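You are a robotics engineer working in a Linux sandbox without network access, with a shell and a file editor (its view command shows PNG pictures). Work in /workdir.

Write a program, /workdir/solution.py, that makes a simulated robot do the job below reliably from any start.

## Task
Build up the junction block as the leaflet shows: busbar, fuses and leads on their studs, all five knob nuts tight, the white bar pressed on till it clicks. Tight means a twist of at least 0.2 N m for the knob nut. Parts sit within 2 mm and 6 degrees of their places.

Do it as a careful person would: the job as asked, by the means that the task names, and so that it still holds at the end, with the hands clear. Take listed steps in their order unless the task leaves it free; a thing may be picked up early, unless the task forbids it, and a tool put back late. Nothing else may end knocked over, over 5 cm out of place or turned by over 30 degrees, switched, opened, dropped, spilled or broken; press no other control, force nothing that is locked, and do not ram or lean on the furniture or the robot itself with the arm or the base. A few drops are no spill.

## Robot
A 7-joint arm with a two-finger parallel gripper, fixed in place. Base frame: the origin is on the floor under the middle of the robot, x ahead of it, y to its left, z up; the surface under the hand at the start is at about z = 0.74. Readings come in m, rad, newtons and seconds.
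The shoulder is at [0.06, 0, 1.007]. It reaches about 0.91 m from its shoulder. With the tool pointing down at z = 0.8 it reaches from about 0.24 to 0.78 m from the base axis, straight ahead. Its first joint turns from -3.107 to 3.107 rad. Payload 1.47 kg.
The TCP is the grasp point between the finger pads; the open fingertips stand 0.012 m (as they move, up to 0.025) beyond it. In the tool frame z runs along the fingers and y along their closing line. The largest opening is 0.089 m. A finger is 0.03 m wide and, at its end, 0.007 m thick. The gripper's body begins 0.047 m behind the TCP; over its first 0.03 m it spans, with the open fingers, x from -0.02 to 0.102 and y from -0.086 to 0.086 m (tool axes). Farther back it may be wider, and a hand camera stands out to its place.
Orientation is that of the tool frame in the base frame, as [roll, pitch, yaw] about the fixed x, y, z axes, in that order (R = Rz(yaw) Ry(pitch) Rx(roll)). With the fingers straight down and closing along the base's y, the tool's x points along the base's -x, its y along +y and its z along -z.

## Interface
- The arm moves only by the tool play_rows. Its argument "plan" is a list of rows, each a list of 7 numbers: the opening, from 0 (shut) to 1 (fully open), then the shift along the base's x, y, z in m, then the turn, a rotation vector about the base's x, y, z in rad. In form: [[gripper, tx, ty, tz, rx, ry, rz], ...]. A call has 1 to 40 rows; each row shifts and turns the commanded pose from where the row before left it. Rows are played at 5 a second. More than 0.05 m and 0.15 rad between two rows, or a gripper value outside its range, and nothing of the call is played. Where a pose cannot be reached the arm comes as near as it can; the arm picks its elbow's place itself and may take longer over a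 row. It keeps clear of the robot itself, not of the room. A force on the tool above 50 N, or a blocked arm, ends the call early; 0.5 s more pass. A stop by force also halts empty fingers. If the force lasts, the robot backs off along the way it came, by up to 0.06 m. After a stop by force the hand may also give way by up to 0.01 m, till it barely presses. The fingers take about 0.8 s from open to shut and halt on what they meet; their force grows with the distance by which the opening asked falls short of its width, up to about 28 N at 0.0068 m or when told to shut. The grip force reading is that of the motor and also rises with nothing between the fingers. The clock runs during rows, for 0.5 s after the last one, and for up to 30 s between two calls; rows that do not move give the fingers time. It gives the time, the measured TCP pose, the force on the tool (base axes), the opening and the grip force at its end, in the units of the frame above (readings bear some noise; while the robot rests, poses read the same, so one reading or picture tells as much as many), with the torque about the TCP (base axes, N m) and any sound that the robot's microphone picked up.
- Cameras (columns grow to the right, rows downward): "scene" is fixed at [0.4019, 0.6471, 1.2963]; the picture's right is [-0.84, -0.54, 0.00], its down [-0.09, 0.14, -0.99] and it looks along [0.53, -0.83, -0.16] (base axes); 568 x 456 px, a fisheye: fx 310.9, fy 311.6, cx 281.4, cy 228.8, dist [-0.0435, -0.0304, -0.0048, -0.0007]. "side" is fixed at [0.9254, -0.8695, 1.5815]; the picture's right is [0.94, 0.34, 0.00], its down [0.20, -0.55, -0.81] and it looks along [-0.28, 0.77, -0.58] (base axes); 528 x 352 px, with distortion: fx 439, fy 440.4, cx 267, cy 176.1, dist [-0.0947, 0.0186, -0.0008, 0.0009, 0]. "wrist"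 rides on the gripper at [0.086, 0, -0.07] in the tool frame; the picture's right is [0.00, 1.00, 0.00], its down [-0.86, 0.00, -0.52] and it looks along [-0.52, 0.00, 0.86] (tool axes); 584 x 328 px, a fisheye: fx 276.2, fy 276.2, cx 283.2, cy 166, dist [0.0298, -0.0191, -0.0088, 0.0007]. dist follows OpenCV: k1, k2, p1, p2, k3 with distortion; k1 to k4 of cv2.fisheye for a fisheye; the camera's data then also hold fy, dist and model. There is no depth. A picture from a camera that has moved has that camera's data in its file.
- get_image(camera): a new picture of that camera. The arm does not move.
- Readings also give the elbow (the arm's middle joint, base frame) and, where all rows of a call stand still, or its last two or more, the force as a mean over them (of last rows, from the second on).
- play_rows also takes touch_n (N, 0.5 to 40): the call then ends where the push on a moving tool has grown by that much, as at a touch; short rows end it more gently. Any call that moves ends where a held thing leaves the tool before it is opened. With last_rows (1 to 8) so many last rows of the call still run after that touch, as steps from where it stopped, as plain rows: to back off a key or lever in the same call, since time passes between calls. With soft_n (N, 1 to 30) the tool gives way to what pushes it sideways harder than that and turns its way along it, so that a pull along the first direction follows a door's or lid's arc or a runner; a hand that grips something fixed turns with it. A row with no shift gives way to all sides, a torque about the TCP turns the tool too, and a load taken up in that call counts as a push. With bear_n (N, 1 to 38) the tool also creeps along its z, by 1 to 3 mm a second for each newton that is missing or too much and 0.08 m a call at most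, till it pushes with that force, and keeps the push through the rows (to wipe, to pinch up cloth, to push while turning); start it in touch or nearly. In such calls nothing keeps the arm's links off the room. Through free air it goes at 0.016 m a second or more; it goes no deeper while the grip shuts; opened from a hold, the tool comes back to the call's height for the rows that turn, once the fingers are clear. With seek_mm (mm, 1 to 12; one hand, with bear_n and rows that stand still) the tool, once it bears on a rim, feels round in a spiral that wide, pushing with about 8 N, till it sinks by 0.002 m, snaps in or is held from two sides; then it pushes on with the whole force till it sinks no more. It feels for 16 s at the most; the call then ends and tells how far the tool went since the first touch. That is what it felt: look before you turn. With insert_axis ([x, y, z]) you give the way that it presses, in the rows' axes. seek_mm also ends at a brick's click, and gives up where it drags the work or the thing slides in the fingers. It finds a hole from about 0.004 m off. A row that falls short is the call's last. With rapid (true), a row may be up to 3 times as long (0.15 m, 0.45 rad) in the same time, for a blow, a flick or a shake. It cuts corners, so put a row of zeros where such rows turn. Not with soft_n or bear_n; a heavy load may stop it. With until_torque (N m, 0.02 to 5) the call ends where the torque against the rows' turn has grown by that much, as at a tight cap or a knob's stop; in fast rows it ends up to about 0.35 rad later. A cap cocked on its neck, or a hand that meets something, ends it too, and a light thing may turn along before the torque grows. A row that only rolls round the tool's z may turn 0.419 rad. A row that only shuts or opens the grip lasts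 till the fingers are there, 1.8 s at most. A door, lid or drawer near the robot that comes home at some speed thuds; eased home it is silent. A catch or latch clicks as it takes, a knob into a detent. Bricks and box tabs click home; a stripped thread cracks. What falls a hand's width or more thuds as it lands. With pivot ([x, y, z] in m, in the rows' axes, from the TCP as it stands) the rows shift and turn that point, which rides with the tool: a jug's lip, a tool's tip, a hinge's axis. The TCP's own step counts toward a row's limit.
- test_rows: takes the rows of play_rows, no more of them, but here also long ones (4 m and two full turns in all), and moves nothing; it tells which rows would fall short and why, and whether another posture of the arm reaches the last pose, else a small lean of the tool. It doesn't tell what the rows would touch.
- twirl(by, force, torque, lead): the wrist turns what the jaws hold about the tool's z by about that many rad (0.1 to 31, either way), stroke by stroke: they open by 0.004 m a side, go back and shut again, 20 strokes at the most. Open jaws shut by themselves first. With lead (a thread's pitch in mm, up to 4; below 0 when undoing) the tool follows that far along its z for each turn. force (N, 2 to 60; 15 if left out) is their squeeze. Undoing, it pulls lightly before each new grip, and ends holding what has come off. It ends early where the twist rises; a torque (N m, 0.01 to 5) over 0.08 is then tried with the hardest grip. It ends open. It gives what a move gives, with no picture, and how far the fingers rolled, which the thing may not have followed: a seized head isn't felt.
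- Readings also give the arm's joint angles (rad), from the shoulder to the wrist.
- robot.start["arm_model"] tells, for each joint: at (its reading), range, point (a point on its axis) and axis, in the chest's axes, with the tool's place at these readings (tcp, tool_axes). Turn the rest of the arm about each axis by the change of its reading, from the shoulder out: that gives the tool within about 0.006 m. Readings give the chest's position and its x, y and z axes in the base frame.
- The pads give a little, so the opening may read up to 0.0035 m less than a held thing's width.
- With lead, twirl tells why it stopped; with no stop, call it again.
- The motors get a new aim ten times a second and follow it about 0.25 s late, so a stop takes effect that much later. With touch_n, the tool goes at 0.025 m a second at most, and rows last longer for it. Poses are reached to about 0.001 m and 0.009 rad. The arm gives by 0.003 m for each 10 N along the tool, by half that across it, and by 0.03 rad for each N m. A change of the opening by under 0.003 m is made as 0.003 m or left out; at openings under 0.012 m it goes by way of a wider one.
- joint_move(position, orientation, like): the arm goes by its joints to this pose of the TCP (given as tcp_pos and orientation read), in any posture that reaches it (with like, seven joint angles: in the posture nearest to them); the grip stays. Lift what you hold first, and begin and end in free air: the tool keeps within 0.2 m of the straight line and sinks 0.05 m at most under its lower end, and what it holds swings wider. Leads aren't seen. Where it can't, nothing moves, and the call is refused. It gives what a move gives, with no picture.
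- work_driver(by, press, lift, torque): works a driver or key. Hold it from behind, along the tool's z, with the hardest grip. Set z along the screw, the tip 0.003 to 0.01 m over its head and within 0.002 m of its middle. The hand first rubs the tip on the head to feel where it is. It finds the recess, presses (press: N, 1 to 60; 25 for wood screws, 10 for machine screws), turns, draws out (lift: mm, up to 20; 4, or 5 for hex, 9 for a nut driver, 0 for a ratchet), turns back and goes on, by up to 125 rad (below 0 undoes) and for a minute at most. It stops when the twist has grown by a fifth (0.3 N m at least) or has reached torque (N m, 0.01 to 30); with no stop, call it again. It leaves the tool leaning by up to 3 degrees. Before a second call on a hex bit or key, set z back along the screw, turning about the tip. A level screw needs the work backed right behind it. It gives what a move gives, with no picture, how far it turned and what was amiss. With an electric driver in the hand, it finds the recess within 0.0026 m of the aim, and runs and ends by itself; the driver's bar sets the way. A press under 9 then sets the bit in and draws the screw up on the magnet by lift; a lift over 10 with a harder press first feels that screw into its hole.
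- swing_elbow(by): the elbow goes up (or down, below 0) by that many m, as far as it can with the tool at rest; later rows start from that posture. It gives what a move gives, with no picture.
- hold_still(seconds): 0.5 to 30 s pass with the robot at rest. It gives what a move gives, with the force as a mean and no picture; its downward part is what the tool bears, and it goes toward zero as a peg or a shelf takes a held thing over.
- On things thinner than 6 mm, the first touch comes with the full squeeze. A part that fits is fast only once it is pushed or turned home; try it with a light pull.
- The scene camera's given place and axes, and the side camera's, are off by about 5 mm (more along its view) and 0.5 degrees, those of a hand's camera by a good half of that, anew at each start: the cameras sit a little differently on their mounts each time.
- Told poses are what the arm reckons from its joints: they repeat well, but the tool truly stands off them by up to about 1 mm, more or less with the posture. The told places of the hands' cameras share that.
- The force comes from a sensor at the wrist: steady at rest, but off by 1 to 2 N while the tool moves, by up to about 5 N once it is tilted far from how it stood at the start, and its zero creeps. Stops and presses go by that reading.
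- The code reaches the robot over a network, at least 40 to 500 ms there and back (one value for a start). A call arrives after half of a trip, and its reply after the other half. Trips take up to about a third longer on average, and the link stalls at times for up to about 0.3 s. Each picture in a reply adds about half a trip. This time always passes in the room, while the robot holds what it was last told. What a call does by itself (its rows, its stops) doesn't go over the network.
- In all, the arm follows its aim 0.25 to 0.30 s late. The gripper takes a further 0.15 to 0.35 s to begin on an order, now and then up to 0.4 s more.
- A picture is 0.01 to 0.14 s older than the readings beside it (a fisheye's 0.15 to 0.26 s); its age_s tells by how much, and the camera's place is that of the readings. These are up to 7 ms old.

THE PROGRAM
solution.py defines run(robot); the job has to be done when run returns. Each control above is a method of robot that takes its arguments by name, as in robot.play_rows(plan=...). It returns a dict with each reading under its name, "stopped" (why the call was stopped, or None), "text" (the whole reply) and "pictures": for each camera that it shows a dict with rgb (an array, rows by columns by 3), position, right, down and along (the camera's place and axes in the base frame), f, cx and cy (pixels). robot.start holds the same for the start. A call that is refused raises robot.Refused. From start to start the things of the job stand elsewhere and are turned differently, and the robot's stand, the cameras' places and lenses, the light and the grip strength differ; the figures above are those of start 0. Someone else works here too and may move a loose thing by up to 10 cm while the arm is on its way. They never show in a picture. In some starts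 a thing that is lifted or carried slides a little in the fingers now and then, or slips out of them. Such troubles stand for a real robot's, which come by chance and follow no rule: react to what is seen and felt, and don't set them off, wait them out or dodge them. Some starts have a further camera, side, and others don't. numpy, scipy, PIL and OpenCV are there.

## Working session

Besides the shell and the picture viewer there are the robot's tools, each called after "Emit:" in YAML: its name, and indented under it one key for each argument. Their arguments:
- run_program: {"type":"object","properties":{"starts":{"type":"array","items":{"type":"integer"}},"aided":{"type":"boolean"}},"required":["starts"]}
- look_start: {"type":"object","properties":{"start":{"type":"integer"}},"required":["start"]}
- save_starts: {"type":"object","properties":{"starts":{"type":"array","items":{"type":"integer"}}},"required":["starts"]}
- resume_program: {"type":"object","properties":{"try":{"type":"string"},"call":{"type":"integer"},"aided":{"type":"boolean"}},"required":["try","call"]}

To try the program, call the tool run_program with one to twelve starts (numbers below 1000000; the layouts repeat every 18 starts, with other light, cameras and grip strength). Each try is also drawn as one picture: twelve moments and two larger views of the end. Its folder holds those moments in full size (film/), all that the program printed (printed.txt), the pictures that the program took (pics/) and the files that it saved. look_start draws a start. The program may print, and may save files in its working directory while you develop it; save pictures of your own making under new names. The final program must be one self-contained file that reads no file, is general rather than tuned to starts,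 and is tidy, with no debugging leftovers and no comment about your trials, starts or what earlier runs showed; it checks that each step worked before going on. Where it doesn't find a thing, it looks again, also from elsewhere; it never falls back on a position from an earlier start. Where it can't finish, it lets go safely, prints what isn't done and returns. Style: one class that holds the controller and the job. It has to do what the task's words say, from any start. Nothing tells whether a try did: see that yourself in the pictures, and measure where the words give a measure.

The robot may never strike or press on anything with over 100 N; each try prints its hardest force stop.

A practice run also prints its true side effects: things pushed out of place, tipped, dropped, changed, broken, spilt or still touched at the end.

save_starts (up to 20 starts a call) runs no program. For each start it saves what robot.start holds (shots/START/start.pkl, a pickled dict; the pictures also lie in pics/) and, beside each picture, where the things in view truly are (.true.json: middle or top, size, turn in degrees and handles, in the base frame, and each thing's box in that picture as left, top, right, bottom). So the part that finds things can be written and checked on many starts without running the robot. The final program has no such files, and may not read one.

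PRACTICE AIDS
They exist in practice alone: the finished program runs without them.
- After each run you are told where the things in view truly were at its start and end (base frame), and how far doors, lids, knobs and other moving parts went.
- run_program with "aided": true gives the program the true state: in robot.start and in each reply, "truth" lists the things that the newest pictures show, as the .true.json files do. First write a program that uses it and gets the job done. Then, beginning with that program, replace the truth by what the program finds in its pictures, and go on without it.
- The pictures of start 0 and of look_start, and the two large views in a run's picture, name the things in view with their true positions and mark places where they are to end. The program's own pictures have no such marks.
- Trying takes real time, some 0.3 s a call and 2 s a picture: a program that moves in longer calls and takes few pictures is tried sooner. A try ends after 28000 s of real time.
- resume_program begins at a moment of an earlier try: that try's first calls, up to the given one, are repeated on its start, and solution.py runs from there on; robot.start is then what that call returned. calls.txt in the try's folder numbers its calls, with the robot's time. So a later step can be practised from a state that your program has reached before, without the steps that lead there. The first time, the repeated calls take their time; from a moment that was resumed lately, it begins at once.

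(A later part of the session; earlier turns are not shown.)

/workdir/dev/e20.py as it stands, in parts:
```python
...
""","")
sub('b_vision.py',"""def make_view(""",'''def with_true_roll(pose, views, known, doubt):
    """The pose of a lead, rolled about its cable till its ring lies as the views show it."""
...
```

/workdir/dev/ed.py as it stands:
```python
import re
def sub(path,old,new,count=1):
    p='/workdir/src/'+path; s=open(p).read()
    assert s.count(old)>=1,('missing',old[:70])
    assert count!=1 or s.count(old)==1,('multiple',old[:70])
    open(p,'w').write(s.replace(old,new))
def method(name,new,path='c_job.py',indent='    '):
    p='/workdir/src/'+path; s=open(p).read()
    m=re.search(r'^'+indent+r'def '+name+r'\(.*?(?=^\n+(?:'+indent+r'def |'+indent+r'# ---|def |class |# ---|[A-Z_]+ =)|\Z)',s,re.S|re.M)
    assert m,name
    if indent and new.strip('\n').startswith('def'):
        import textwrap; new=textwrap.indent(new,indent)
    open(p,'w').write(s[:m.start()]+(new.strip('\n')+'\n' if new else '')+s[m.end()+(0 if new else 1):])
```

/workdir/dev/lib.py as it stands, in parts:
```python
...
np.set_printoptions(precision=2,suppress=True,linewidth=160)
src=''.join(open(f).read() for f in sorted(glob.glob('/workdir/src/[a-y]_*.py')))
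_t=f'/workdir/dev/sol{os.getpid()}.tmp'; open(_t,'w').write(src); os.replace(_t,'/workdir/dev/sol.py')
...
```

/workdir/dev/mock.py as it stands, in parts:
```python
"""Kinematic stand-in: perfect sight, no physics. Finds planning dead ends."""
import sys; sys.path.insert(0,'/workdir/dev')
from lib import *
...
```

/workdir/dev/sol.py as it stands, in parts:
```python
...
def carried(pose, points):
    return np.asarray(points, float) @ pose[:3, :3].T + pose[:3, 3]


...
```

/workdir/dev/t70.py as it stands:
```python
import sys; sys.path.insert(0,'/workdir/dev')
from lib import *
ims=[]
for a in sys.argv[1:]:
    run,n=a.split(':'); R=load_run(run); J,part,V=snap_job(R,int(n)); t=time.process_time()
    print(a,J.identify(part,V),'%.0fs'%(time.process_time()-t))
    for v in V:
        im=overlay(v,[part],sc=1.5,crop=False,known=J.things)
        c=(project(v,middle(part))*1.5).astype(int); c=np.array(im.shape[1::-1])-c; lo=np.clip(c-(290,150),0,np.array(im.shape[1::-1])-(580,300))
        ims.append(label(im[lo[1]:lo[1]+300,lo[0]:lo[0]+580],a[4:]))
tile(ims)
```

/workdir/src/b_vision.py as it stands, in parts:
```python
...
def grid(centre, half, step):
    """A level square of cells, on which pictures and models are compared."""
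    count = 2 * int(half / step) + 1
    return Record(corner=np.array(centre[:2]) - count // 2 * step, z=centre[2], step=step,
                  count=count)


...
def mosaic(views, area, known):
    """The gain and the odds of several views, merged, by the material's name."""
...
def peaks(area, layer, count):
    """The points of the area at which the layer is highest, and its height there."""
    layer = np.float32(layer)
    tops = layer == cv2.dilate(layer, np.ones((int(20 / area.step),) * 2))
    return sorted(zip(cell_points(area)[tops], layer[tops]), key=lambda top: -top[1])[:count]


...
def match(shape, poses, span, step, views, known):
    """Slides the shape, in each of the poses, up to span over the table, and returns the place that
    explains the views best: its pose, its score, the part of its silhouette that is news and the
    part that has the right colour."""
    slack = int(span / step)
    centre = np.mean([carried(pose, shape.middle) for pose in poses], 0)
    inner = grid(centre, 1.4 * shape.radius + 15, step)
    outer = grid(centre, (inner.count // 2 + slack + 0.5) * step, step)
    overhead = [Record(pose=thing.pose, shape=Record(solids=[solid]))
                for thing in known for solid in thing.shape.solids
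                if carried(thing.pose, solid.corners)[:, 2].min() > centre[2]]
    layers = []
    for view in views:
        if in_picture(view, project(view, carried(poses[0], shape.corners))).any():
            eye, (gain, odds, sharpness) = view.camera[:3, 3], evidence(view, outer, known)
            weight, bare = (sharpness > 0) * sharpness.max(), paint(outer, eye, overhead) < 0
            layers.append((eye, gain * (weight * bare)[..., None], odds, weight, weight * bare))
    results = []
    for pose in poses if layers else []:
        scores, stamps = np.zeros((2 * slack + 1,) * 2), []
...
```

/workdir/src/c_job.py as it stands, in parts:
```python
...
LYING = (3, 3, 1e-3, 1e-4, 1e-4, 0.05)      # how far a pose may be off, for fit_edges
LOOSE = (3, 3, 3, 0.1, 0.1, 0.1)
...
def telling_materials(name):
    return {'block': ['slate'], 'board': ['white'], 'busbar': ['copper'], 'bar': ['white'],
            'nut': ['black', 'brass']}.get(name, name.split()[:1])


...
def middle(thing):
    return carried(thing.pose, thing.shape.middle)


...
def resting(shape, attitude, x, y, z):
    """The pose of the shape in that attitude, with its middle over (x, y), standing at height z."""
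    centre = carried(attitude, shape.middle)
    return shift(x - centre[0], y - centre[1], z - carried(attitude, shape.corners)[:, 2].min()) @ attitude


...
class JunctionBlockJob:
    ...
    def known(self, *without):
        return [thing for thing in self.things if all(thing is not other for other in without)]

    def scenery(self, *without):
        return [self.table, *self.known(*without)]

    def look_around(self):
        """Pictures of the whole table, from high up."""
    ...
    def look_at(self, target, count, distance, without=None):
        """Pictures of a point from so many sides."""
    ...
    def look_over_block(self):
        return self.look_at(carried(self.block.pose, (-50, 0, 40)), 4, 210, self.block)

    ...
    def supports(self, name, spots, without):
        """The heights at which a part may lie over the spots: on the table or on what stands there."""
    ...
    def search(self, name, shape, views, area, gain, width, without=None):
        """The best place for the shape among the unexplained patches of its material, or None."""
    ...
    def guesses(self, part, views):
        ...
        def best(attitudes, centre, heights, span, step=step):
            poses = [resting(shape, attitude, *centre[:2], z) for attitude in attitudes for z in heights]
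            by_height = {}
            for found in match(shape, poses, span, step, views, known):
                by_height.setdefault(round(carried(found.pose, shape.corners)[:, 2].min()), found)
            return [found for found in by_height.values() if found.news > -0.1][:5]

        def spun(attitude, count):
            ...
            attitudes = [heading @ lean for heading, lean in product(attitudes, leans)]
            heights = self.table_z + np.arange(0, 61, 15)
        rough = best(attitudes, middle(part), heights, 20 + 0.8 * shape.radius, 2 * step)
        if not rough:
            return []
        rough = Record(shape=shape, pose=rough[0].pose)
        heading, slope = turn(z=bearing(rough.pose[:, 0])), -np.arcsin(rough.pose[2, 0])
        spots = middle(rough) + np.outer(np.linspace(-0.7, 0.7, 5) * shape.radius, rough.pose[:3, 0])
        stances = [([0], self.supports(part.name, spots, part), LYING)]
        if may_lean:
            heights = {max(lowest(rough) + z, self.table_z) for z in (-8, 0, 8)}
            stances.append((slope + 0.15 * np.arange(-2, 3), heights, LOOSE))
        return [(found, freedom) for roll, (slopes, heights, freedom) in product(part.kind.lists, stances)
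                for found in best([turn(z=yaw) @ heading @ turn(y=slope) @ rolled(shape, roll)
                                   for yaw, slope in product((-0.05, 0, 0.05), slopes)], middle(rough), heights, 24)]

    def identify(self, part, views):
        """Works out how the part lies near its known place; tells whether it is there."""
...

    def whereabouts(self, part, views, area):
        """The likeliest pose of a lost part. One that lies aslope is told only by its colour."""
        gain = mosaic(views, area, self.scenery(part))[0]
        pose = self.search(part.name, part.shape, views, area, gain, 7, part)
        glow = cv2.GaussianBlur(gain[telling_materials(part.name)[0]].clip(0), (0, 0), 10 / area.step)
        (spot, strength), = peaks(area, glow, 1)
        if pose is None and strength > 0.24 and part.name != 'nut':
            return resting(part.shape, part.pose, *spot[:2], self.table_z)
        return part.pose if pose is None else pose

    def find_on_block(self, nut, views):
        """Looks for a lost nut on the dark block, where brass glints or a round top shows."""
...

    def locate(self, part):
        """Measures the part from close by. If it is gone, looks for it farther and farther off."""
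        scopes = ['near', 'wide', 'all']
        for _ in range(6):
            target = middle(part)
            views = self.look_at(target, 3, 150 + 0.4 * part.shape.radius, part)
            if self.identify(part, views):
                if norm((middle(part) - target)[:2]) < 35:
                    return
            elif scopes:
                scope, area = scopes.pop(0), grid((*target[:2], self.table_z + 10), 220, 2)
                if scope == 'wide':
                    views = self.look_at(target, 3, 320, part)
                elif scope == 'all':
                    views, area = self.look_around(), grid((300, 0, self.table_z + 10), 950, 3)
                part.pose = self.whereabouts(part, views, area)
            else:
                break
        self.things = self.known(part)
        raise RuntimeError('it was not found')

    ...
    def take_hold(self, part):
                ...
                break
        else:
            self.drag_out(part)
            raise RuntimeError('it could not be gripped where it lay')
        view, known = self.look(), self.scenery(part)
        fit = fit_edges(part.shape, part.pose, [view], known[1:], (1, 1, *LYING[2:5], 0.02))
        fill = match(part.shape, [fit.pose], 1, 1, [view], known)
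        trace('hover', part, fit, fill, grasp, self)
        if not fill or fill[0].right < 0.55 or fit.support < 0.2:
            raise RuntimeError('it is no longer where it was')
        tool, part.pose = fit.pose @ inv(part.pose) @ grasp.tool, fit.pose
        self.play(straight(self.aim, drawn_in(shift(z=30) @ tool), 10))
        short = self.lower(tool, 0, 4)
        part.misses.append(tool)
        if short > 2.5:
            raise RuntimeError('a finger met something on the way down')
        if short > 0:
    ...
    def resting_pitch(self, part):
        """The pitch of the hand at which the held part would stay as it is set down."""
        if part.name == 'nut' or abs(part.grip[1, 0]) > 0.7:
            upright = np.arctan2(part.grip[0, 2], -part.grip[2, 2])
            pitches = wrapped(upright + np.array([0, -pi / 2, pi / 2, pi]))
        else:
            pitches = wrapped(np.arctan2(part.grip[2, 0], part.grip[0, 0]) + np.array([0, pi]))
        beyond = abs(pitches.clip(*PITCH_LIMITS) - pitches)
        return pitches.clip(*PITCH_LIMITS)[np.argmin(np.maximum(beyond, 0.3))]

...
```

```bash
cd /workdir && cat > /tmp/e3.py <<'EOF'
import sys; sys.path.insert(0,'/workdir/dev')
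from ed import *
method('whereabouts','''
def whereabouts(self, part, views, scope):
    """The likeliest pose of a lost part. One that lies aslope is told only by its colour."""
    area = grid((*middle(part)[:2], self.table_z + 10), 220, 2)
    if scope == 'wide':
        views = self.look_at(middle(part), 3, 320, part)
    elif scope == 'block':
        return self.find_on_block(part, self.look_over_block())
    elif scope == 'all':
        views, area = self.look_around(), grid((300, 0, self.table_z + 10), 950, 3)
    gain = mosaic(views, area, self.scenery(part))[0]
    pose = self.search(part.name, part.shape, views, area, gain, 7, part)
    glow = cv2.GaussianBlur(gain[telling_materials(part.name)[0]].clip(0), (0, 0), 10 / area.step)
    (spot, strength), = peaks(area, glow, 1)
    if pose is None and strength > 0.24 and part.name != 'nut':
        return resting(part.shape, part.pose, *spot[:2], self.table_z)
    return part.pose if pose is None else pose
''')
method('locate','''
def locate(self, part):
    """Measures the part from close by. If it is gone, looks for it farther and farther off."""
    scopes = ['near', 'wide', 'block', 'all'] if part.name == 'nut' else ['near', 'wide', 'all']
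    for _ in range(7):
        target = middle(part)
        views = self.look_at(target, 3, 150 + 0.4 * part.shape.radius, part)
        if self.identify(part, views):
            if norm((middle(part) - target)[:2]) < 35:
                return
        elif scopes:
            part.pose = self.whereabouts(part, views, scopes.pop(0))
        else:
            break
    self.things = self.known(part)
    raise RuntimeError('it was not found')
''')
sub('c_job.py','''fill[0].right < 0.55 or fit.support < 0.2:''','''fill[0].right < 0.55 or fit.support < 0.15:''')
sub('c_job.py','''        if part.name == 'nut' or abs(part.grip[1, 0]) > 0.7:
            upright''','''        if part.name == 'nut' and abs(part.grip[1, 2]) > 0.7:
            return 0.0
        if part.name == 'nut' or abs(part.grip[1, 0]) > 0.7:
            upright''')
EOF
python3 /tmp/e3.py; cat dev/t34.py; cat dev/mock.py | head -80
(OMP_NUM_THREADS=1 timeout 570 python3 dev/t78.py '058*' 0 2 > /tmp/a0 2>&1 & OMP_NUM_THREADS=1 timeout 570 python3 dev/t78.py '058*' 1 2 > /tmp/a1 2>&1; wait); cat /tmp/a0 /tmp/a1 | sort | cut -c1-150
```

```text
from lib import *
import sol
for run in sys.argv[1:]:
    R=load_run(run); J=job_of(R)
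    idx=[i+1 for i,e in enumerate(R['log'][:36]) if e[0]=='get_image']
    V=[run_view(R,i) for i in idx]
    J.things=[t for t in J.things if t.name in('block','leaflet','board','clutter')]
    t=time.time(); J.find_parts(V)
    T={}
    for i in idx:
        for x in R['log'][i-1][2].get('truth') or []: T[(x['name'],tuple(np.round(x['centre'],2)))]=x
    out=[]
    for x in T.values():
        nm=x['name']; key={'copper busbar':'busbar','knob nut':'nut','white clamp bar':'bar','nut board':'board'}.get(nm,' '.join(nm.split()[::2]))
        c=[th for th in J.things if th.name==key]
        if key in SHAPES:
            d=min((middle(th)-np.array(x['centre'])*1e3 for th in c),key=norm,default=np.full(3,999))
            if norm(d)>4 and key!='board': out.append((key,d.round(1).tolist(),x['centre'],x.get('tilt')))
    print(run,len(J.things),'%.1fs'%(time.time()-t),out,flush=True)
"""Kinematic stand-in: perfect sight, no physics. Finds planning dead ends."""
import sys; sys.path.insert(0,'/workdir/dev')
from lib import *
import copy
sol.trace=lambda *a:None
sol.fit_edges=lambda shape,pose,*a,**k: Record(pose=pose,mount=np.eye(4),support=1.)
sol.with_true_roll=lambda pose,*a: pose
sol.match=lambda shape,poses,*a,**k:[Record(pose=poses[0],right=1,news=1,score=1)]
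BARE=model(leaflet_model('any').solids,6.).skin
class Rob:
    Refused=type('Refused',(Exception,),{})
    def test_rows(s,plan): 
        assert len(plan)<=40,len(plan)
        return {}
class Mock(JunctionBlockJob):
    def __init__(s,table,things,rng,drop=0.):
        s.robot=Rob(); s.tool=s.aim=arm_pose(0,440,1070,0,0,0); s.width=s.opening=FULL_OPENING
        s.reply={'joint angles':[0]*7,'stopped':None,'text':''}; s.mount=np.eye(4)
        st=pickle.load(open('/workdir/shots/0/start.pkl','rb')); s.camera_on_tool=JunctionBlockJob(Record(start=st)).camera_on_tool
        s.table_z=740.; s.table=table; s.things=[]; s.held=None; s.to_do=list(STEPS); s.rng=rng; s.events=[]; s.drop=drop; s.target=None; s.near={}; s.rows_n=0; s.picks=0
        for t in things:
            a=s.add(t.name,leaflet_model('any') if t.name=='leaflet' else SHAPES.get(t.name,t.shape),t.pose.copy())
            if t.name=='block': s.block=a
    def look(s): return None
    def check_grip(s,v): pass
    def fit_grip(s,view,fr,move=None): return Record(pose=s.tool@s.held.grip,support=1)
    def identify(s,part,views):
        s.target=part
        if len(views)<2: s.events.append(f'{part.name}: {len(views)} views')
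        return True
    def play(s,poses,still=0,**o):
        cloud={n:np.vstack([carried(t.pose,BARE if t.name=='leaflet' else t.shape.skin) for t in s.known(s.held,s.target) if (t.name=='leaflet')==(n=='leaflet') and t.name!='board']) for n in ('leaflet','rest')}
        for p in poses:
            s.rows_n+=1
            r=s.rows([s.aim,p])[0]; assert norm(r[1:4])<=0.05 and (norm(r[4:])<=0.15 or (norm(r[4:])<=0.419 and abs(np.dot(r[4:],p[:3,2]))/norm(r[4:])>.999)),r
            if norm(wrist(p)-SHOULDER)>647.3: s.reply['text']='out of reach'; s.tool=s.aim; s.events.append('out of reach'); return False
            s.aim=s.tool=p
            for n,c in cloud.items():
                if n=='leaflet' or s.rows_n%3==0:
                    g=s.clearance(p,max(s.opening,s.width),c)
                    if g<s.near.get(n,(99,))[0]: s.near[n]=(round(float(g),1),s.to_do[0][0] if s.to_do else '',sys._getframe(1).f_code.co_name,sys._getframe(2).f_code.co_name)
        s.reply['text']=''
        if s.opening>0 or not s.held and sys._getframe(1).f_code.co_name=='glide': s.width=s.opening
        return True
    def lower(s,goal,beyond,touch): return JunctionBlockJob.lower(s,goal,0,touch)
    def grasps(s,part,lists=None,later=False):
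        for g in JunctionBlockJob.grasps(s,part,lists,later):
            if lists is None: s.last=g
            yield g
    def set_opening(s,o):
        s.opening=min(o,FULL_OPENING); s.width=s.opening or getattr(s,'last',Record(width=0)).width
    def turn_over(s,part):
        if not JunctionBlockJob.turn_over(s,part): return False
        s.events.append('roll'); part.pose=resting(part.shape,turn(z=bearing(part.pose[:,0])),*middle(part)[:2],740); return True
    def drag_out(s,part):
        p=part.pose; JunctionBlockJob.drag_out(s,part); s.events.append(f'drag {part.name} {norm(p-part.pose):.0f}')
    def bear(s,f,r): s.heard="snap"
    def start_thread(s):
        a=s.aim; assert s.play(s.stroke(a,STROKE)); return True
    def tighten(s,place): pass
    def run_down(s,nut,place):
        s.held=None; s.set_opening(40); a=shift(z=place[2,3]-(s.aim@nut.grip)[2,3])@s.aim
        s.play([a]+[a@turn(z=-k*STROKE/12) for k in range(1,13)]); nut.pose=place; s.rise(40)
    def press_home(s,part,place):
        JunctionBlockJob.press_home(s,part,place)
    def is_seated(s,part,place): return True
    def take_hold(s,part):
        s.picks+=1; JunctionBlockJob.take_hold(s,part)
        if s.rng.random()<s.drop:
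            s.rise(35); s.held=None; s.width=0; s.scatter(part,True); raise RuntimeError('dropped')
    def scatter(s,part,tumble):
        cloud=s.cloud(part)
        for k in range(200):
            c=middle(part)[:2]+s.rng.uniform(-70,70,2)
            if part.name=='nut': att=turn(y=s.rng.choice([0,pi,1.23]))
            else: att=turn(x=s.rng.choice(part.kind.lists) if tumble else 0)
            pose=resting(part.shape,turn(z=s.rng.uniform(0,2*pi))@att,*c,740)
            sk=carried(pose,part.shape.skin)[::5]
            from scipy.spatial import cKDTree
            if cKDTree(cloud[:,:2]).query(sk[:,:2])[0].min()>2 and norm(c-SHOULDER[:2])<840 and (abs(carried(inv(s.table.pose),sk))[:,:2]<s.table.shape.high[:2]).all(): part.pose=pose; return
start1012 110 busbar OK  tilt 0 sup 0.60 right 0.86 news 0.78 err 1 T 0 7s | old ('0.0', '0.60', '0.86', 1)
start1012 157 blue fuse OK  tilt 180 sup 0.35 right 0.84 news 0.54 err 1 T 180 6s | old ('180.0', '0.40', '0.83', 1)
start1012 179 blue fuse OK  tilt 90 sup 0.45 right 0.73 news 0.52 err 1 T 90 1s | old ('90.0', '0.45', '0.73', 1)
start1012 201 blue fuse OK  tilt 0 sup 0.46 right 0.82 news 0.79 err 1 T 0 1s | old ('0.0', '0.46', '0.82', 1)
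start1012 248 yellow fuse NO  none 1s | old None
start1012 257 yellow fuse OK  tilt 180 sup 0.41 right 0.87 news 0.80 err 1 T 180 4s | old ('180.0', '0.41', '0.87', 1)
start1012 279 yellow fuse OK  tilt 90 sup 0.49 right 0.78 news 0.60 err 1 T 90 1s | old ('90.0', '0.49', '0.78', 1)
start1012 302 yellow fuse OK  tilt 0 sup 0.57 right 0.90 news 0.88 err 0 T 0 1s | old ('0.0', '0.57', '0.90', 0)
start1012 341 blue lead OK  tilt 0 sup 0.57 right 0.90 news 0.86 err 1 T 0 9s | old ('0.1', '0.57', '0.90', 1)
start1012 363 blue lead OK  tilt 0 sup 0.57 right 0.91 news 0.87 err 0 T 0 3s | old ('0.1', '0.57', '0.91', 0)
start1012 385 blue lead OK  tilt 163 sup 0.45 right 0.91 news 0.69 err 1 T 147 14s | old ('114.3', '0.40', '0.90', 1)
start1012 407 blue lead OK  tilt 120 sup 0.48 right 0.89 news 0.85 err 2 T 150 3s | old ('120.0', '0.48', '0.89', 2)
start1012 422 blue lead OK  tilt 0 sup 0.55 right 0.88 news 0.82 err 1 T 0 9s | old ('0.1', '0.55', '0.88', 1)
start1012 446 blue lead OK  tilt 0 sup 0.55 right 0.85 news 0.79 err 1 T 0 10s | old ('0.1', '0.55', '0.85', 1)
start1012 467 blue lead OK  tilt 0 sup 0.59 right 0.85 news 0.79 err 2 T 0 3s | old ('0.1', '0.59', '0.85', 2)
start1012 586 bar OK  tilt 92 sup 0.50 right 0.86 news 0.70 err 7 T 156 4s | old ('87.7', '0.50', '0.83', 9)
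start1012 608 bar OK  tilt 0 sup 0.73 right 0.96 news 0.95 err 139 T 156 1s | old ('0.0', '0.73', '0.96', 139)
start1012 651 bar OK  tilt 0 sup 0.48 right 0.99 news 0.91 err 1 T 180 4s | old ('0.0', '0.47', '0.99', 1)
start1012 673 bar OK  tilt 0 sup 0.57 right 0.95 news 0.93 err 1 T 180 1s | old ('0.0', '0.57', '0.95', 1)
start1012 687 bar OK  tilt 90 sup 0.54 right 0.96 news 0.93 err 0 T 90 1s | old ('90.0', '0.54', '0.96', 0)
start1012 701 bar OK  tilt 0 sup 0.58 right 0.95 news 0.92 err 0 T 0 1s | old ('0.0', '0.58', '0.95', 0)
start1012 92 busbar OK  tilt 0 sup 0.60 right 0.90 news 0.72 err 1 T 0 8s | old ('0.0', '0.61', '0.89', 1)
start1022 123 yellow fuse OK  tilt 0 sup 0.65 right 0.90 news 0.88 err 1 T 0 4s | old ('0.0', '0.65', '0.90', 1)
start1022 140 yellow fuse OK  tilt 0 sup 0.62 right 0.90 news 0.88 err 1 T 0 4s | old ('0.0', '0.62', '0.90', 1)
start1022 157 yellow fuse OK  tilt 0 sup 0.66 right 0.90 news 0.88 err 0 T 0 4s | old ('0.0', '0.66', '0.90', 0)
start1022 179 yellow fuse OK  tilt 0 sup 0.60 right 0.88 news 0.85 err 1 T 0 1s | old ('0.0', '0.60', '0.88', 1)
start1022 281 yellow lead OK  tilt 0 sup 0.76 right 0.90 news 0.84 err 1 T 0 9s | old ('0.1', '0.76', '0.90', 1)
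start1022 303 yellow lead NO  tilt 121 sup 0.28 right 0.37 news 0.03 err 26 T 150 9s | old ('120.0', '0.27', '0.55', 13)
start1022 312 yellow lead OK  tilt 120 sup 0.57 right 0.90 news 0.85 err 1 T 150 9s | old ('135.1', '0.61', '0.90', 1)
start1022 327 yellow lead OK  tilt 0 sup 0.73 right 0.90 news 0.85 err 1 T 0 9s | old ('0.1', '0.73', '0.90', 1)
start1022 343 yellow lead OK  tilt 0 sup 0.73 right 0.88 news 0.83 err 1 T 0 11s | old ('0.1', '0.73', '0.88', 1)
start1022 365 yellow lead OK  tilt 0 sup 0.66 right 0.86 news 0.78 err 1 T 0 12s | old ('0.1', '0.66', '0.86', 1)
start1022 412 red lead OK  tilt 120 sup 0.51 right 0.86 news 0.62 err 1 T 94 16s | old ('68.3', '0.27', '0.75', 2)
start1022 434 red lead OK  tilt 120 sup 0.45 right 0.87 news 0.83 err 1 T 150 8s | old ('120.0', '0.45', '0.87', 1)
start1022 450 red lead OK  tilt 0 sup 0.67 right 0.86 news 0.79 err 1 T 0 9s | old ('0.1', '0.67', '0.86', 1)
start1029 111 busbar OK  tilt 0 sup 0.64 right 0.85 news 0.73 err 1 T 0 6s | old ('3.9', '0.79', '0.87', 1)
start1029 133 busbar OK  tilt 0 sup 0.61 right 0.88 news 0.85 err 1 T 0 2s | old ('0.0', '0.61', '0.88', 1)
start1029 155 busbar OK  tilt 0 sup 0.62 right 0.90 news 0.82 err 1 T 180 8s | old ('2.1', '0.72', '0.91', 1)
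start1029 166 busbar OK  tilt 0 sup 0.53 right 0.92 news 0.85 err 1 T 180 8s | old ('1.0', '0.86', '0.92', 1)
start1029 177 busbar OK  tilt 0 sup 0.51 right 0.92 news 0.85 err 1 T 180 8s | old ('0.0', '0.51', '0.91', 1)
start1029 188 busbar OK  tilt 0 sup 0.53 right 0.92 news 0.85 err 1 T 180 8s | old ('1.0', '0.85', '0.92', 1)
start1029 199 busbar OK  tilt 0 sup 0.52 right 0.92 news 0.85 err 1 T 180 8s | old ('0.0', '0.52', '0.91', 1)
start1029 210 busbar OK  tilt 0 sup 0.52 right 0.92 news 0.85 err 1 T 180 8s | old ('1.6', '0.84', '0.92', 1)
start1029 221 busbar OK  tilt 0 sup 0.56 right 0.91 news 0.85 err 1 T 180 8s | old ('0.0', '0.56', '0.91', 1)
start1029 232 busbar OK  tilt 0 sup 0.51 right 0.92 news 0.85 err 1 T 180 7s | old ('0.0', '0.51', '0.92', 1)
start1029 243 busbar OK  tilt 0 sup 0.54 right 0.92 news 0.86 err 1 T 180 7s | old ('0.0', '0.54', '0.92', 1)
start1029 254 busbar OK  tilt 0 sup 0.51 right 0.92 news 0.85 err 1 T 180 7s | old ('0.0', '0.51', '0.91', 1)
start1029 265 busbar OK  tilt 0 sup 0.51 right 0.92 news 0.85 err 1 T 180 7s | old ('0.0', '0.51', '0.91', 1)
start1029 276 busbar OK  tilt 0 sup 0.54 right 0.91 news 0.82 err 3 T 180 8s | old ('0.0', '0.50', '0.91', 1)
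start1029 287 busbar OK  tilt 0 sup 0.59 right 0.92 news 0.85 err 1 T 180 7s | old ('1.7', '0.82', '0.92', 1)
start1029 298 busbar OK  tilt 0 sup 0.54 right 0.92 news 0.85 err 1 T 180 8s | old ('1.4', '0.83', '0.92', 1)
start1029 309 busbar OK  tilt 0 sup 0.52 right 0.92 news 0.85 err 1 T 180 8s | old ('0.0', '0.52', '0.92', 1)
start1071 164 yellow fuse OK  tilt 0 sup 0.45 right 0.94 news 0.69 err 0 T 0 6s | old ('0.0', '0.45', '0.94', 0)
start1071 237 yellow lead OK  tilt 133 sup 0.44 right 0.89 news 0.67 err 1 T 159 16s | old ('56.2', '0.56', '0.88', 0)
start1071 259 yellow lead OK  tilt 180 sup 0.62 right 0.86 news 0.78 err 0 T 180 3s | old ('179.9', '0.62', '0.86', 0)
start1071 274 yellow lead OK  tilt 0 sup 0.70 right 0.90 news 0.85 err 1 T 0 8s | old ('0.1', '0.70', '0.90', 1)
start1071 321 red lead OK  tilt 5 sup 0.41 right 0.83 news 0.67 err 1 T 7 16s | old ('59.2', '0.12', '0.76', 4)
start1071 330 red lead OK  tilt 5 sup 0.37 right 0.77 news 0.51 err 7 T 7 13s | old ('61.8', '0.19', '0.55', 90)
start1071 348 red lead OK  tilt 8 sup 0.43 right 0.82 news 0.68 err 1 T 7 14s | old None
start1071 378 red lead OK  tilt 6 sup 0.47 right 0.84 news 0.72 err 3 T 7 13s | old None
start1071 92 busbar OK  tilt 4 sup 0.60 right 0.94 news 0.89 err 1 T 4 7s | old ('4.1', '0.61', '0.92', 1)
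start1103 118 blue fuse OK  tilt 180 sup 0.48 right 0.86 news 0.57 err 2 T 180 5s | old ('180.0', '0.48', '0.85', 2)
start1103 140 blue fuse OK  tilt 90 sup 0.53 right 0.74 news 0.56 err 2 T 90 1s | old ('90.0', '0.53', '0.74', 2)
start1103 154 blue fuse OK  tilt 90 sup 0.47 right 0.79 news 0.66 err 2 T 90 1s | old ('90.0', '0.47', '0.79', 2)
start1103 168 blue fuse OK  tilt 90 sup 0.52 right 0.79 news 0.67 err 2 T 90 1s | old ('90.0', '0.52', '0.79', 2)
start1103 190 blue fuse OK  tilt 0 sup 0.62 right 0.83 news 0.80 err 2 T 0 1s | old ('0.0', '0.62', '0.83', 2)
start1103 238 yellow fuse NO  none 1s | old None
start1103 247 yellow fuse OK  tilt 180 sup 0.51 right 0.90 news 0.65 err 3 T 180 3s | old ('180.0', '0.51', '0.89', 3)
start1103 269 yellow fuse OK  tilt 180 sup 0.59 right 0.89 news 0.82 err 2 T 180 1s | old ('180.0', '0.59', '0.89', 2)
start1103 291 yellow fuse OK  tilt 90 sup 0.56 right 0.79 news 0.61 err 2 T 90 1s | old ('90.0', '0.56', '0.79', 2)
start1103 313 yellow fuse OK  tilt 0 sup 0.63 right 0.89 news 0.86 err 2 T 0 1s | old ('0.0', '0.63', '0.89', 2)
start1103 477 red lead OK  tilt 60 sup 0.33 right 0.76 news 0.63 err 7 T 0 10s | old ('0.1', '0.34', '0.78', 5)
start1103 546 bar OK  tilt 0 sup 0.47 right 0.94 news 0.82 err 2 T 2 4s | old ('2.9', '0.69', '0.94', 3)
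start1103 70 busbar OK  tilt 10 sup 0.67 right 0.96 news 0.87 err 2 T 10 7s | old ('10.1', '0.70', '0.94', 2)
start1104 117 blue fuse NO  none 1s | old None
start1104 126 blue fuse OK  tilt 0 sup 0.52 right 0.78 news 0.74 err 1 T 0 4s | old ('0.0', '0.52', '0.77', 1)
start1104 137 blue fuse OK  tilt 0 sup 0.49 right 0.78 news 0.74 err 1 T 0 5s | old ('0.0', '0.49', '0.77', 1)
start1104 148 blue fuse OK  tilt 0 sup 0.54 right 0.78 news 0.73 err 1 T 0 4s | old ('0.0', '0.54', '0.77', 1)
start1104 159 blue fuse OK  tilt 0 sup 0.46 right 0.78 news 0.73 err 1 T 0 4s | old ('0.0', '0.46', '0.77', 1)
start1104 170 blue fuse OK  tilt 0 sup 0.52 right 0.78 news 0.73 err 1 T 0 4s | old ('0.0', '0.52', '0.78', 1)
start1104 181 blue fuse OK  tilt 0 sup 0.49 right 0.78 news 0.73 err 1 T 0 4s | old ('0.0', '0.49', '0.76', 1)
start1104 192 blue fuse OK  tilt 0 sup 0.49 right 0.78 news 0.73 err 1 T 0 5s | old ('0.0', '0.49', '0.77', 1)
start1104 203 blue fuse OK  tilt 0 sup 0.48 right 0.78 news 0.73 err 1 T 0 4s | old ('0.0', '0.48', '0.77', 1)
start1104 214 blue fuse OK  tilt 0 sup 0.48 right 0.77 news 0.73 err 1 T 0 5s | old ('0.0', '0.48', '0.77', 1)
start1104 225 blue fuse OK  tilt 0 sup 0.63 right 0.79 news 0.75 err 1 T 0 4s | old ('0.0', '0.63', '0.78', 1)
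start1104 236 blue fuse OK  tilt 0 sup 0.57 right 0.79 news 0.74 err 1 T 0 5s | old ('0.0', '0.57', '0.78', 1)
start1104 247 blue fuse OK  tilt 0 sup 0.56 right 0.79 news 0.75 err 1 T 0 4s | old ('0.0', '0.56', '0.78', 1)
start1104 258 blue fuse OK  tilt 0 sup 0.50 right 0.78 news 0.74 err 1 T 0 4s | old ('0.0', '0.50', '0.77', 1)
start1104 269 blue fuse OK  tilt 0 sup 0.51 right 0.78 news 0.73 err 1 T 0 4s | old ('0.0', '0.51', '0.77', 1)
start1104 280 blue fuse OK  tilt 0 sup 0.59 right 0.78 news 0.74 err 1 T 0 5s | old ('0.0', '0.59', '0.77', 1)
start1104 291 blue fuse OK  tilt 0 sup 0.51 right 0.78 news 0.73 err 1 T 0 4s | old ('0.0', '0.51', '0.77', 1)
start1104 302 blue fuse OK  tilt 0 sup 0.59 right 0.79 news 0.74 err 1 T 0 4s | old ('0.0', '0.59', '0.78', 1)
start1104 313 blue fuse OK  tilt 0 sup 0.60 right 0.78 news 0.74 err 1 T 0 4s | old ('0.0', '0.60', '0.77', 1)
start1104 324 blue fuse OK  tilt 0 sup 0.48 right 0.78 news 0.73 err 1 T 0 5s | old ('0.0', '0.48', '0.77', 1)
start1104 70 busbar OK  tilt 0 sup 0.60 right 0.90 news 0.86 err 1 T 180 5s | old ('0.0', '0.61', '0.90', 1)
start1116 128 busbar OK  tilt 90 sup 0.52 right 0.65 news 0.37 err 1 T 90 6s | old None
start1116 71 busbar NO  tilt 90 sup 0.39 right 0.55 news 0.24 err 5 T 90 6s | old None
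start1116 80 busbar OK  tilt 90 sup 0.48 right 0.68 news 0.44 err 1 T 90 5s | old None
start1116 98 busbar OK  tilt 90 sup 0.53 right 0.71 news 0.51 err 1 T 90 5s | old None
start1141 195 blue lead OK  tilt 164 sup 0.49 right 0.87 news 0.63 err 1 T 160 16s | old ('69.2', '0.48', '0.87', 1)
start1141 217 blue lead OK  tilt 120 sup 0.48 right 0.89 news 0.82 err 2 T 150 2s | old ('120.0', '0.48', '0.89', 2)
start1141 232 blue lead OK  tilt 0 sup 0.66 right 0.88 news 0.80 err 2 T 0 2s | old ('0.1', '0.66', '0.88', 2)
start1141 279 yellow lead OK  tilt 131 sup 0.64 right 0.86 news 0.59 err 2 T 137 11s | old ('60.4', '0.61', '0.80', 2)
start1141 294 yellow lead OK  tilt 123 sup 0.61 right 0.85 news 0.62 err 1 T 136 11s | old ('58.0', '0.62', '0.86', 2)
start1141 309 yellow lead OK  tilt 130 sup 0.66 right 0.85 news 0.61 err 1 T 134 12s | old ('119.6', '0.63', '0.85', 1)
start1141 323 yellow lead OK  tilt 100 sup 0.58 right 0.86 news 0.61 err 2 T 92 11s | old ('60.2', '0.60', '0.80', 2)
start1141 338 yellow lead OK  tilt 103 sup 0.61 right 0.87 news 0.62 err 2 T 90 11s | old ('64.0', '0.61', '0.81', 2)
start1141 353 yellow lead OK  tilt 67 sup 0.74 right 0.85 news 0.60 err 2 T 68 11s | old ('58.0', '0.71', '0.81', 2)
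start1141 368 yellow lead OK  tilt 126 sup 0.67 right 0.86 news 0.62 err 2 T 130 12s | old ('118.1', '0.68', '0.85', 2)
start1141 383 yellow lead OK  tilt 128 sup 0.60 right 0.88 news 0.63 err 2 T 143 11s | old ('63.3', '0.65', '0.87', 2)
start1141 398 yellow lead OK  tilt 130 sup 0.67 right 0.85 news 0.61 err 1 T 134 11s | old ('128.4', '0.66', '0.84', 1)
start1141 420 yellow lead OK  tilt 180 sup 0.74 right 0.88 news 0.80 err 2 T 180 2s | old ('179.9', '0.74', '0.88', 2)
start1141 435 yellow lead OK  tilt 0 sup 0.73 right 0.89 news 0.82 err 2 T 0 7s | old ('0.1', '0.73', '0.89', 2)
start1141 504 red lead OK  tilt 65 sup 0.26 right 0.70 news 0.33 err 4 T 22 13s | old ('12.5', '0.33', '0.65', 5)
start1141 513 red lead NO  tilt 61 sup 0.24 right 0.64 news 0.24 err 6 T 22 13s | old ('56.7', '0.31', '0.65', 8)
start1141 531 red lead OK  tilt 22 sup 0.69 right 0.90 news 0.55 err 2 T 22 13s | old ('20.6', '0.69', '0.86', 2)
start1141 553 red lead OK  tilt 0 sup 0.68 right 0.86 news 0.80 err 2 T 0 2s | old ('0.1', '0.68', '0.86', 2)
start1141 601 bar OK  tilt 85 sup 0.70 right 0.92 news 0.47 err 9 T 83 3s | old ('84.6', '0.74', '0.94', 2)
start1141 623 bar OK  tilt 90 sup 0.73 right 0.95 news 0.90 err 1 T 90 2s | old ('90.0', '0.70', '0.95', 1)
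start1141 637 bar OK  tilt 0 sup 0.73 right 0.94 news 0.89 err 2 T 0 2s | old ('0.0', '0.73', '0.94', 2)
start1141 97 blue fuse OK  tilt 180 sup 0.35 right 0.86 news 0.53 err 2 T 0 5s | old ('0.0', '0.34', '0.87', 3)
start1144 117 blue fuse OK  tilt 9 sup 0.67 right 0.85 news 0.61 err 1 T 9 4s | old ('9.1', '0.67', '0.79', 1)
start1144 164 yellow fuse NO  none 1s | old None
start1144 173 yellow fuse OK  tilt 180 sup 0.51 right 0.87 news 0.80 err 1 T 180 4s | old ('180.0', '0.51', '0.87', 1)
start1144 195 yellow fuse OK  tilt 180 sup 0.54 right 0.85 news 0.76 err 1 T 180 1s | old ('180.0', '0.54', '0.85', 1)
start1144 217 yellow fuse OK  tilt 90 sup 0.50 right 0.77 news 0.58 err 1 T 90 1s | old ('90.0', '0.50', '0.77', 1)
start1144 240 yellow fuse OK  tilt 0 sup 0.46 right 0.87 news 0.83 err 2 T 0 1s | old ('0.0', '0.46', '0.87', 2)
start1144 335 yellow lead OK  tilt 46 sup 0.53 right 0.90 news 0.58 err 1 T 44 14s | old ('51.1', '0.50', '0.90', 1)
start1144 357 yellow lead OK  tilt 0 sup 0.63 right 0.89 news 0.82 err 1 T 0 2s | old ('0.1', '0.63', '0.89', 1)
start1144 404 red lead OK  tilt 0 sup 0.26 right 0.84 news 0.62 err 1 T 2 15s | old ('62.0', '0.17', '0.69', 3)
start1144 413 red lead OK  tilt 0 sup 0.27 right 0.84 news 0.61 err 1 T 2 14s | old ('57.5', '0.15', '0.68', 6)
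start1144 431 red lead OK  tilt 0 sup 0.25 right 0.85 news 0.62 err 1 T 2 14s | old ('64.0', '0.14', '0.69', 5)
start1144 464 red lead OK  tilt 0 sup 0.33 right 0.86 news 0.64 err 1 T 2 14s | old ('56.3', '0.20', '0.68', 8)
start1144 70 busbar OK  tilt 0 sup 0.67 right 0.89 news 0.86 err 1 T 180 6s | old ('0.0', '0.66', '0.89', 1)
start1170 119 blue fuse NO  tilt 90 sup 0.23 right 0.63 news 0.29 err 4 T 154 5s | old None
start1170 128 blue fuse OK  tilt 154 sup 0.58 right 0.88 news 0.72 err 1 T 154 5s | old ('154.0', '0.58', '0.86', 1)
start1170 150 blue fuse OK  tilt 180 sup 0.56 right 0.84 news 0.74 err 1 T 180 1s | old ('180.0', '0.56', '0.84', 1)
start1170 172 blue fuse OK  tilt 90 sup 0.55 right 0.74 news 0.51 err 1 T 90 1s | old ('90.0', '0.55', '0.74', 1)
start1170 194 blue fuse OK  tilt 0 sup 0.53 right 0.82 news 0.75 err 0 T 0 1s | old ('0.0', '0.53', '0.82', 0)
start1170 241 yellow fuse OK  tilt 13 sup 0.64 right 0.89 news 0.65 err 1 T 13 6s | old ('13.0', '0.63', '0.89', 1)
start1170 263 yellow fuse OK  tilt 0 sup 0.55 right 0.88 news 0.83 err 0 T 0 1s | old ('0.0', '0.55', '0.88', 0)
start1170 338 yellow lead OK  tilt 161 sup 0.68 right 0.89 news 0.71 err 1 T 161 15s | old ('18.2', '0.55', '0.87', 0)
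start1170 360 yellow lead OK  tilt 180 sup 0.72 right 0.89 news 0.81 err 1 T 180 3s | old ('179.9', '0.72', '0.89', 1)
start1170 376 yellow lead OK  tilt 0 sup 0.65 right 0.89 news 0.82 err 1 T 0 8s | old ('0.1', '0.65', '0.89', 1)
start1170 425 red lead OK  tilt 49 sup 0.56 right 0.87 news 0.73 err 1 T 40 15s | old ('60.6', '0.30', '0.65', 23)
start1170 434 red lead OK  tilt 48 sup 0.56 right 0.86 news 0.72 err 1 T 40 17s | old ('49.1', '0.28', '0.64', 29)
start1170 452 red lead OK  tilt 49 sup 0.56 right 0.88 news 0.74 err 1 T 40 16s | old ('57.6', '0.35', '0.65', 22)
start1170 482 red lead OK  tilt 44 sup 0.58 right 0.89 news 0.73 err 1 T 40 15s | old ('64.8', '0.24', '0.65', 26)
start1179 117 blue fuse OK  tilt 0 sup 0.53 right 0.80 news 0.51 err 1 T 0 6s | old ('0.0', '0.53', '0.79', 1)
start1179 133 blue fuse OK  tilt 0 sup 0.60 right 0.84 news 0.80 err 1 T 0 4s | old ('0.0', '0.60', '0.84', 1)
start1179 205 blue lead OK  tilt 165 sup 0.57 right 0.88 news 0.72 err 2 T 164 13s | old ('168.4', '0.35', '0.84', 4)
start1179 219 blue lead OK  tilt 165 sup 0.57 right 0.88 news 0.75 err 1 T 164 17s | old ('165.6', '0.56', '0.86', 2)
start1179 241 blue lead OK  tilt 180 sup 0.50 right 0.87 news 0.80 err 1 T 180 2s | old ('179.9', '0.50', '0.87', 1)
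start1179 257 blue lead OK  tilt 0 sup 0.57 right 0.86 news 0.79 err 1 T 0 2s | old ('0.1', '0.57', '0.86', 1)
start1179 305 yellow lead OK  tilt 120 sup 0.64 right 0.87 news 0.84 err 2 T 120 8s | old ('0.1', '0.55', '0.81', 2)
start135 149 busbar OK  tilt 9 sup 0.72 right 0.87 news 0.76 err 1 T 9 7s | old ('8.8', '0.72', '0.85', 1)
start135 172 busbar OK  tilt 0 sup 0.39 right 0.81 news 0.77 err 7 T 6 2s | old ('0.0', '0.39', '0.81', 7)
start135 219 blue fuse NO  none 1s | old None
start135 228 blue fuse OK  tilt 0 sup 0.61 right 0.73 news 0.67 err 1 T 0 3s | old ('0.0', '0.61', '0.73', 1)
start135 275 yellow fuse OK  tilt 171 sup 0.53 right 0.90 news 0.57 err 1 T 173 6s | old ('172.6', '0.52', '0.85', 1)
start135 297 yellow fuse OK  tilt 180 sup 0.63 right 0.87 news 0.77 err 1 T 180 1s | old ('180.0', '0.63', '0.87', 1)
start135 319 yellow fuse OK  tilt 90 sup 0.47 right 0.76 news 0.55 err 1 T 90 1s | old ('90.0', '0.47', '0.76', 1)
start135 341 yellow fuse OK  tilt 0 sup 0.43 right 0.87 news 0.82 err 1 T 0 1s | old ('0.0', '0.43', '0.87', 1)
start135 388 blue lead NO  tilt 61 sup 0.34 right 0.64 news 0.27 err 55 T 161 15s | old ('60.8', '0.25', '0.73', 61)
start135 397 blue lead OK  tilt 165 sup 0.53 right 0.86 news 0.75 err 1 T 161 14s | old ('164.9', '0.53', '0.85', 1)
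start135 419 blue lead OK  tilt 120 sup 0.47 right 0.88 news 0.83 err 1 T 150 9s | old ('120.0', '0.47', '0.88', 1)
start135 434 blue lead OK  tilt 0 sup 0.62 right 0.87 news 0.80 err 1 T 0 3s | old ('0.1', '0.62', '0.87', 1)
start135 481 yellow lead OK  tilt 0 sup 0.69 right 0.86 news 0.76 err 1 T 0 10s | old ('0.1', '0.69', '0.86', 1)
start135 503 yellow lead OK  tilt 0 sup 0.64 right 0.85 news 0.76 err 1 T 0 2s | old ('0.1', '0.64', '0.85', 1)
start135 575 bar NO  tilt 7 sup 0.17 right 0.72 news 0.47 err 16 T 5 3s | old ('90.0', '0.14', '0.64', 14)
start135 584 bar OK  tilt 4 sup 0.55 right 0.89 news 0.72 err 2 T 5 3s | old ('91.5', '0.46', '0.91', 2)
```

```bash
cd /workdir && sed -i "s#glob.glob('/workdir/src/\[a-y\]_\*.py')#glob.glob(os.environ.get('SRC','/workdir/src')+'/[a-y]_*.py')#" dev/lib.py && for s in old/src_0850 src; do echo $s; SRC=/workdir/$s OMP_NUM_THREADS=1 timeout 280 python3 dev/t70.py 058_start1103:477 058_start1141:97 058_start1141:601 2>&1 | cut -c1-230; done
```

```text
old/src_0850
  identify red lead (array([638.7, 279.1, 748.5]), 'tilt 60 sup 0.33 right 0.74 news 0.60') [(0, 740, 0.34, 2.08), (119, 749, 0.35, 2.0), (179, 753, 0.33, 1.98), (60, 747, 0.33, 1.94)]
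058_start1103:477 True 12s
  identify blue fuse (array([ 541.1, -336.6,  789.8]), 'tilt 0 sup 0.34 right 0.87 news 0.56') [(0, 783, 0.34, 2.16), (179, 794, 0.35, 2.14), (0, 780, 0.33, 2.13), (172, 792, 0.33, 2.07)]
058_start1141:97 True 5s
  identify bar (array([ 607.9, -160.5,  780.3]), 'tilt 85 sup 0.75 right 0.95 news 0.84') [(84, 780, 0.75, 2.9), (84, 782, 0.69, 2.71), (21, 774, 0.47, 2.54), (22, 777, 0.48, 2.41)]
058_start1141:601 True 4s
src
  identify red lead (array([638.7, 279.1, 748.5]), 'tilt 60 sup 0.33 right 0.76 news 0.63') [(0, 740, 0.34, 2.1), (119, 749, 0.35, 2.02), (179, 753, 0.33, 2.01), (60, 747, 0.33, 1.96)]
058_start1103:477 True 11s
  identify blue fuse (array([ 541.1, -336.9,  786.8]), 'tilt 180 sup 0.35 right 0.86 news 0.53') [(179, 794, 0.35, 2.19), (0, 783, 0.33, 2.19), (0, 780, 0.33, 2.17), (172, 792, 0.33, 2.12)]
058_start1141:97 True 5s
  identify bar (array([ 601.3, -163.9,  783.2]), 'tilt 85 sup 0.70 right 0.92 news 0.47') [(84, 783, 0.7, 2.68), (84, 777, 0.7, 2.68), (20, 770, 0.45, 2.36), (18, 775, 0.42, 2.25)]
058_start1141:601 True 4s
```

View /workdir/v/a.png

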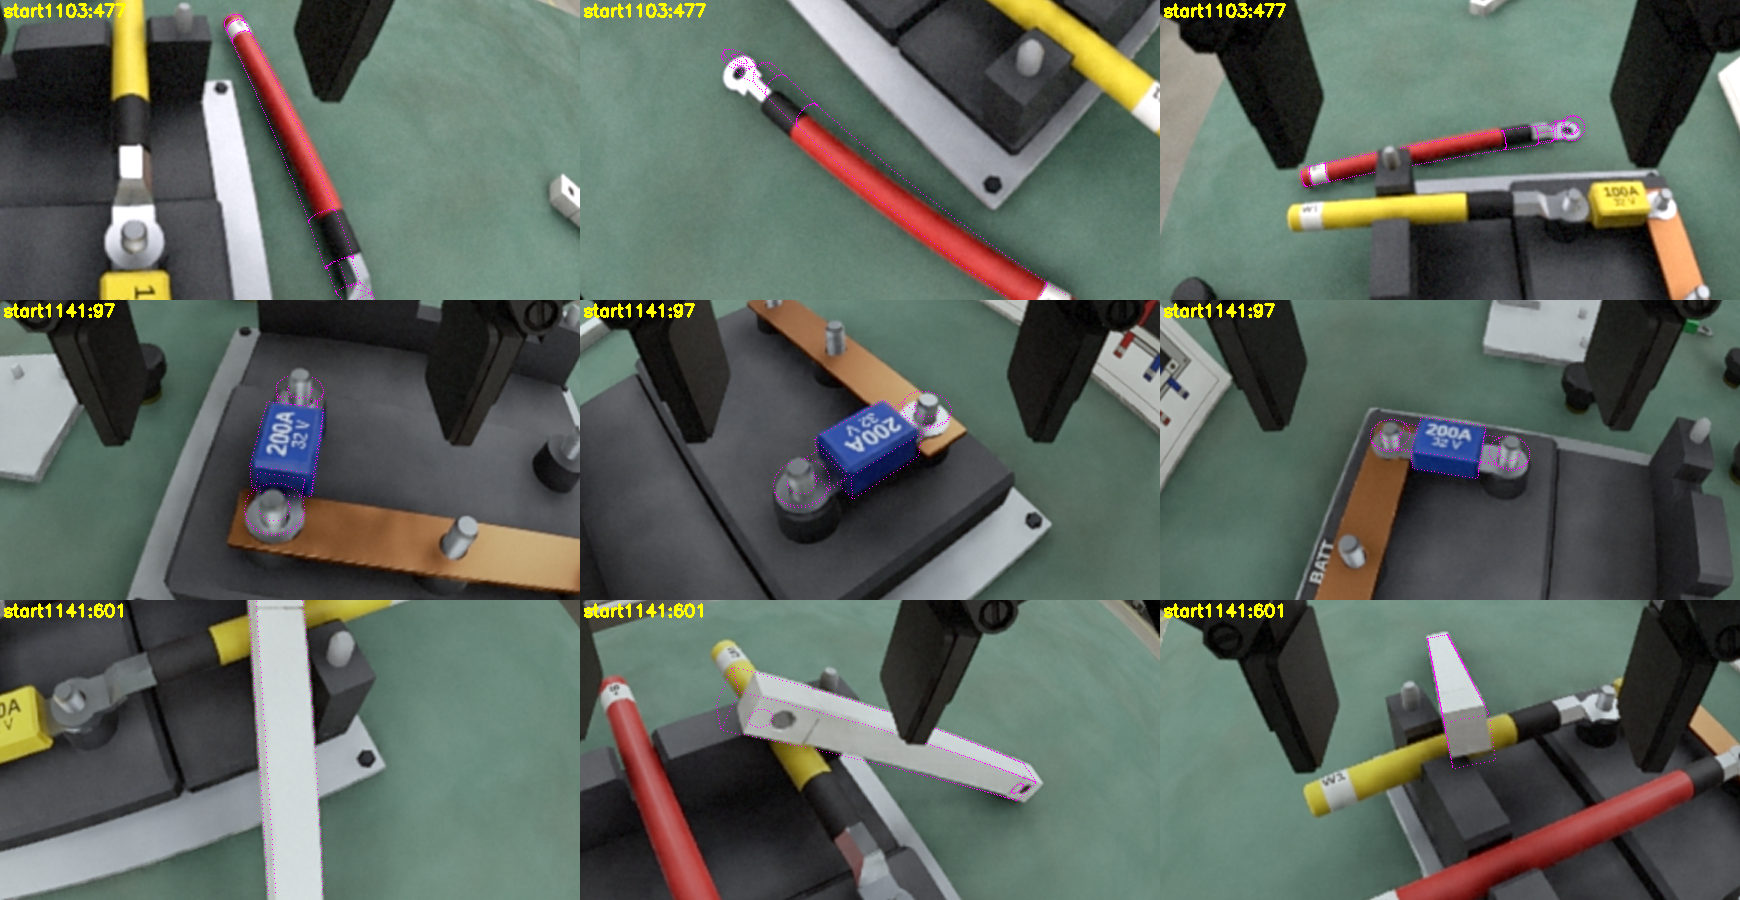

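```bash
cd /workdir && cat > /tmp/e4.py <<'EOF'
import sys; sys.path.insert(0,'/workdir/dev')
from ed import *
sub('b_vision.py','''    overhead = [Record(pose=thing.pose, shape=Record(solids=[solid]))
                for thing in known for solid in thing.shape.solids
                if carried(thing.pose, solid.corners)[:, 2].min() > centre[2]]
''','''    top = max(carried(pose, shape.corners)[:, 2].max() for pose in poses)
    overhead = [Record(pose=thing.pose, shape=Record(solids=[solid]))
                for thing in known for solid in thing.shape.solids
                if carried(thing.pose, solid.corners)[:, 2].min() > top - 8]
''')
sub('c_job.py','''            poses = [resting(shape, attitude, *centre[:2], z) for attitude in attitudes for z in heights]
            by_height = {}
            for found in match(shape, poses, span, step, views, known):
                by_height.setdefault(round(carried(found.pose, shape.corners)[:, 2].min()), found)
            return [found for found in by_height.values() if found.news > -0.1][:5]
''','''            finds = [found for z in heights for found in match(
                shape, [resting(shape, attitude, *centre[:2], z) for attitude in attitudes],
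                span, step, views, known)[:1] if found.news > (-0.1 if part.name == 'nut' else 0)]
            return sorted(finds, key=lambda found: -found.score)[:5]
''')
sub('c_job.py','''        stances = [([0], self.supports(part.name, spots, part), LYING)]
''','''        stances = [(0.05 * np.arange(-2, 3), [0], self.supports(part.name, spots, part), LYING)]
''')
sub('c_job.py','''            stances.append((slope + 0.15 * np.arange(-2, 3), heights, LOOSE))
''','''            stances.append(((-0.05, 0, 0.05), slope + 0.15 * np.arange(-2, 3), heights, LOOSE))
''')
sub('c_job.py','''for roll, (slopes, heights, freedom) in product''','''for roll, (yaws, slopes, heights, freedom) in product''')
sub('c_job.py','''product((-0.05, 0, 0.05), slopes)]''','''product(yaws, slopes)]''')
EOF
python3 /tmp/e4.py
cat > dev/cmp.py <<'EOF'
"""print only doubtful lines of t78 output"""
import sys,re
L=[l for f in sys.argv[1:] for l in open(f)]; bad=0
for l in sorted(L):
    m=re.search(r'(OK|NO) +tilt (\d+).*err (\d+) T (\d+)',l)
    if not m: 
        if 'none' not in l or 'old None' not in l: print(l[:150].rstrip())
        continue
    t,e,T=int(m[2]),int(m[3]),int(m[4]); d=abs(t-T)
    if 'bar' in l: d=min(d,abs(180-t-T))
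    if (m[1]=='NO' or e>3 or d>32) and e<100: print(l[:150].rstrip()); bad+=1
print(bad,'of',len(L))
EOF
python3 dev/cmp.py /tmp/a0 /tmp/a1 | tail -1
(OMP_NUM_THREADS=1 python3 dev/t78.py '058*' 0 2 > /tmp/a0 2>&1 & OMP_NUM_THREADS=1 python3 dev/t78.py '058*' 1 2 > /tmp/a1 2>&1; wait); python3 dev/cmp.py /tmp/a0 /tmp/a1
```

```text
13 of 171
Still running in the background as job /tmp/bash_jobs.1000/1f3d4fcad268 (pid 15552).
```

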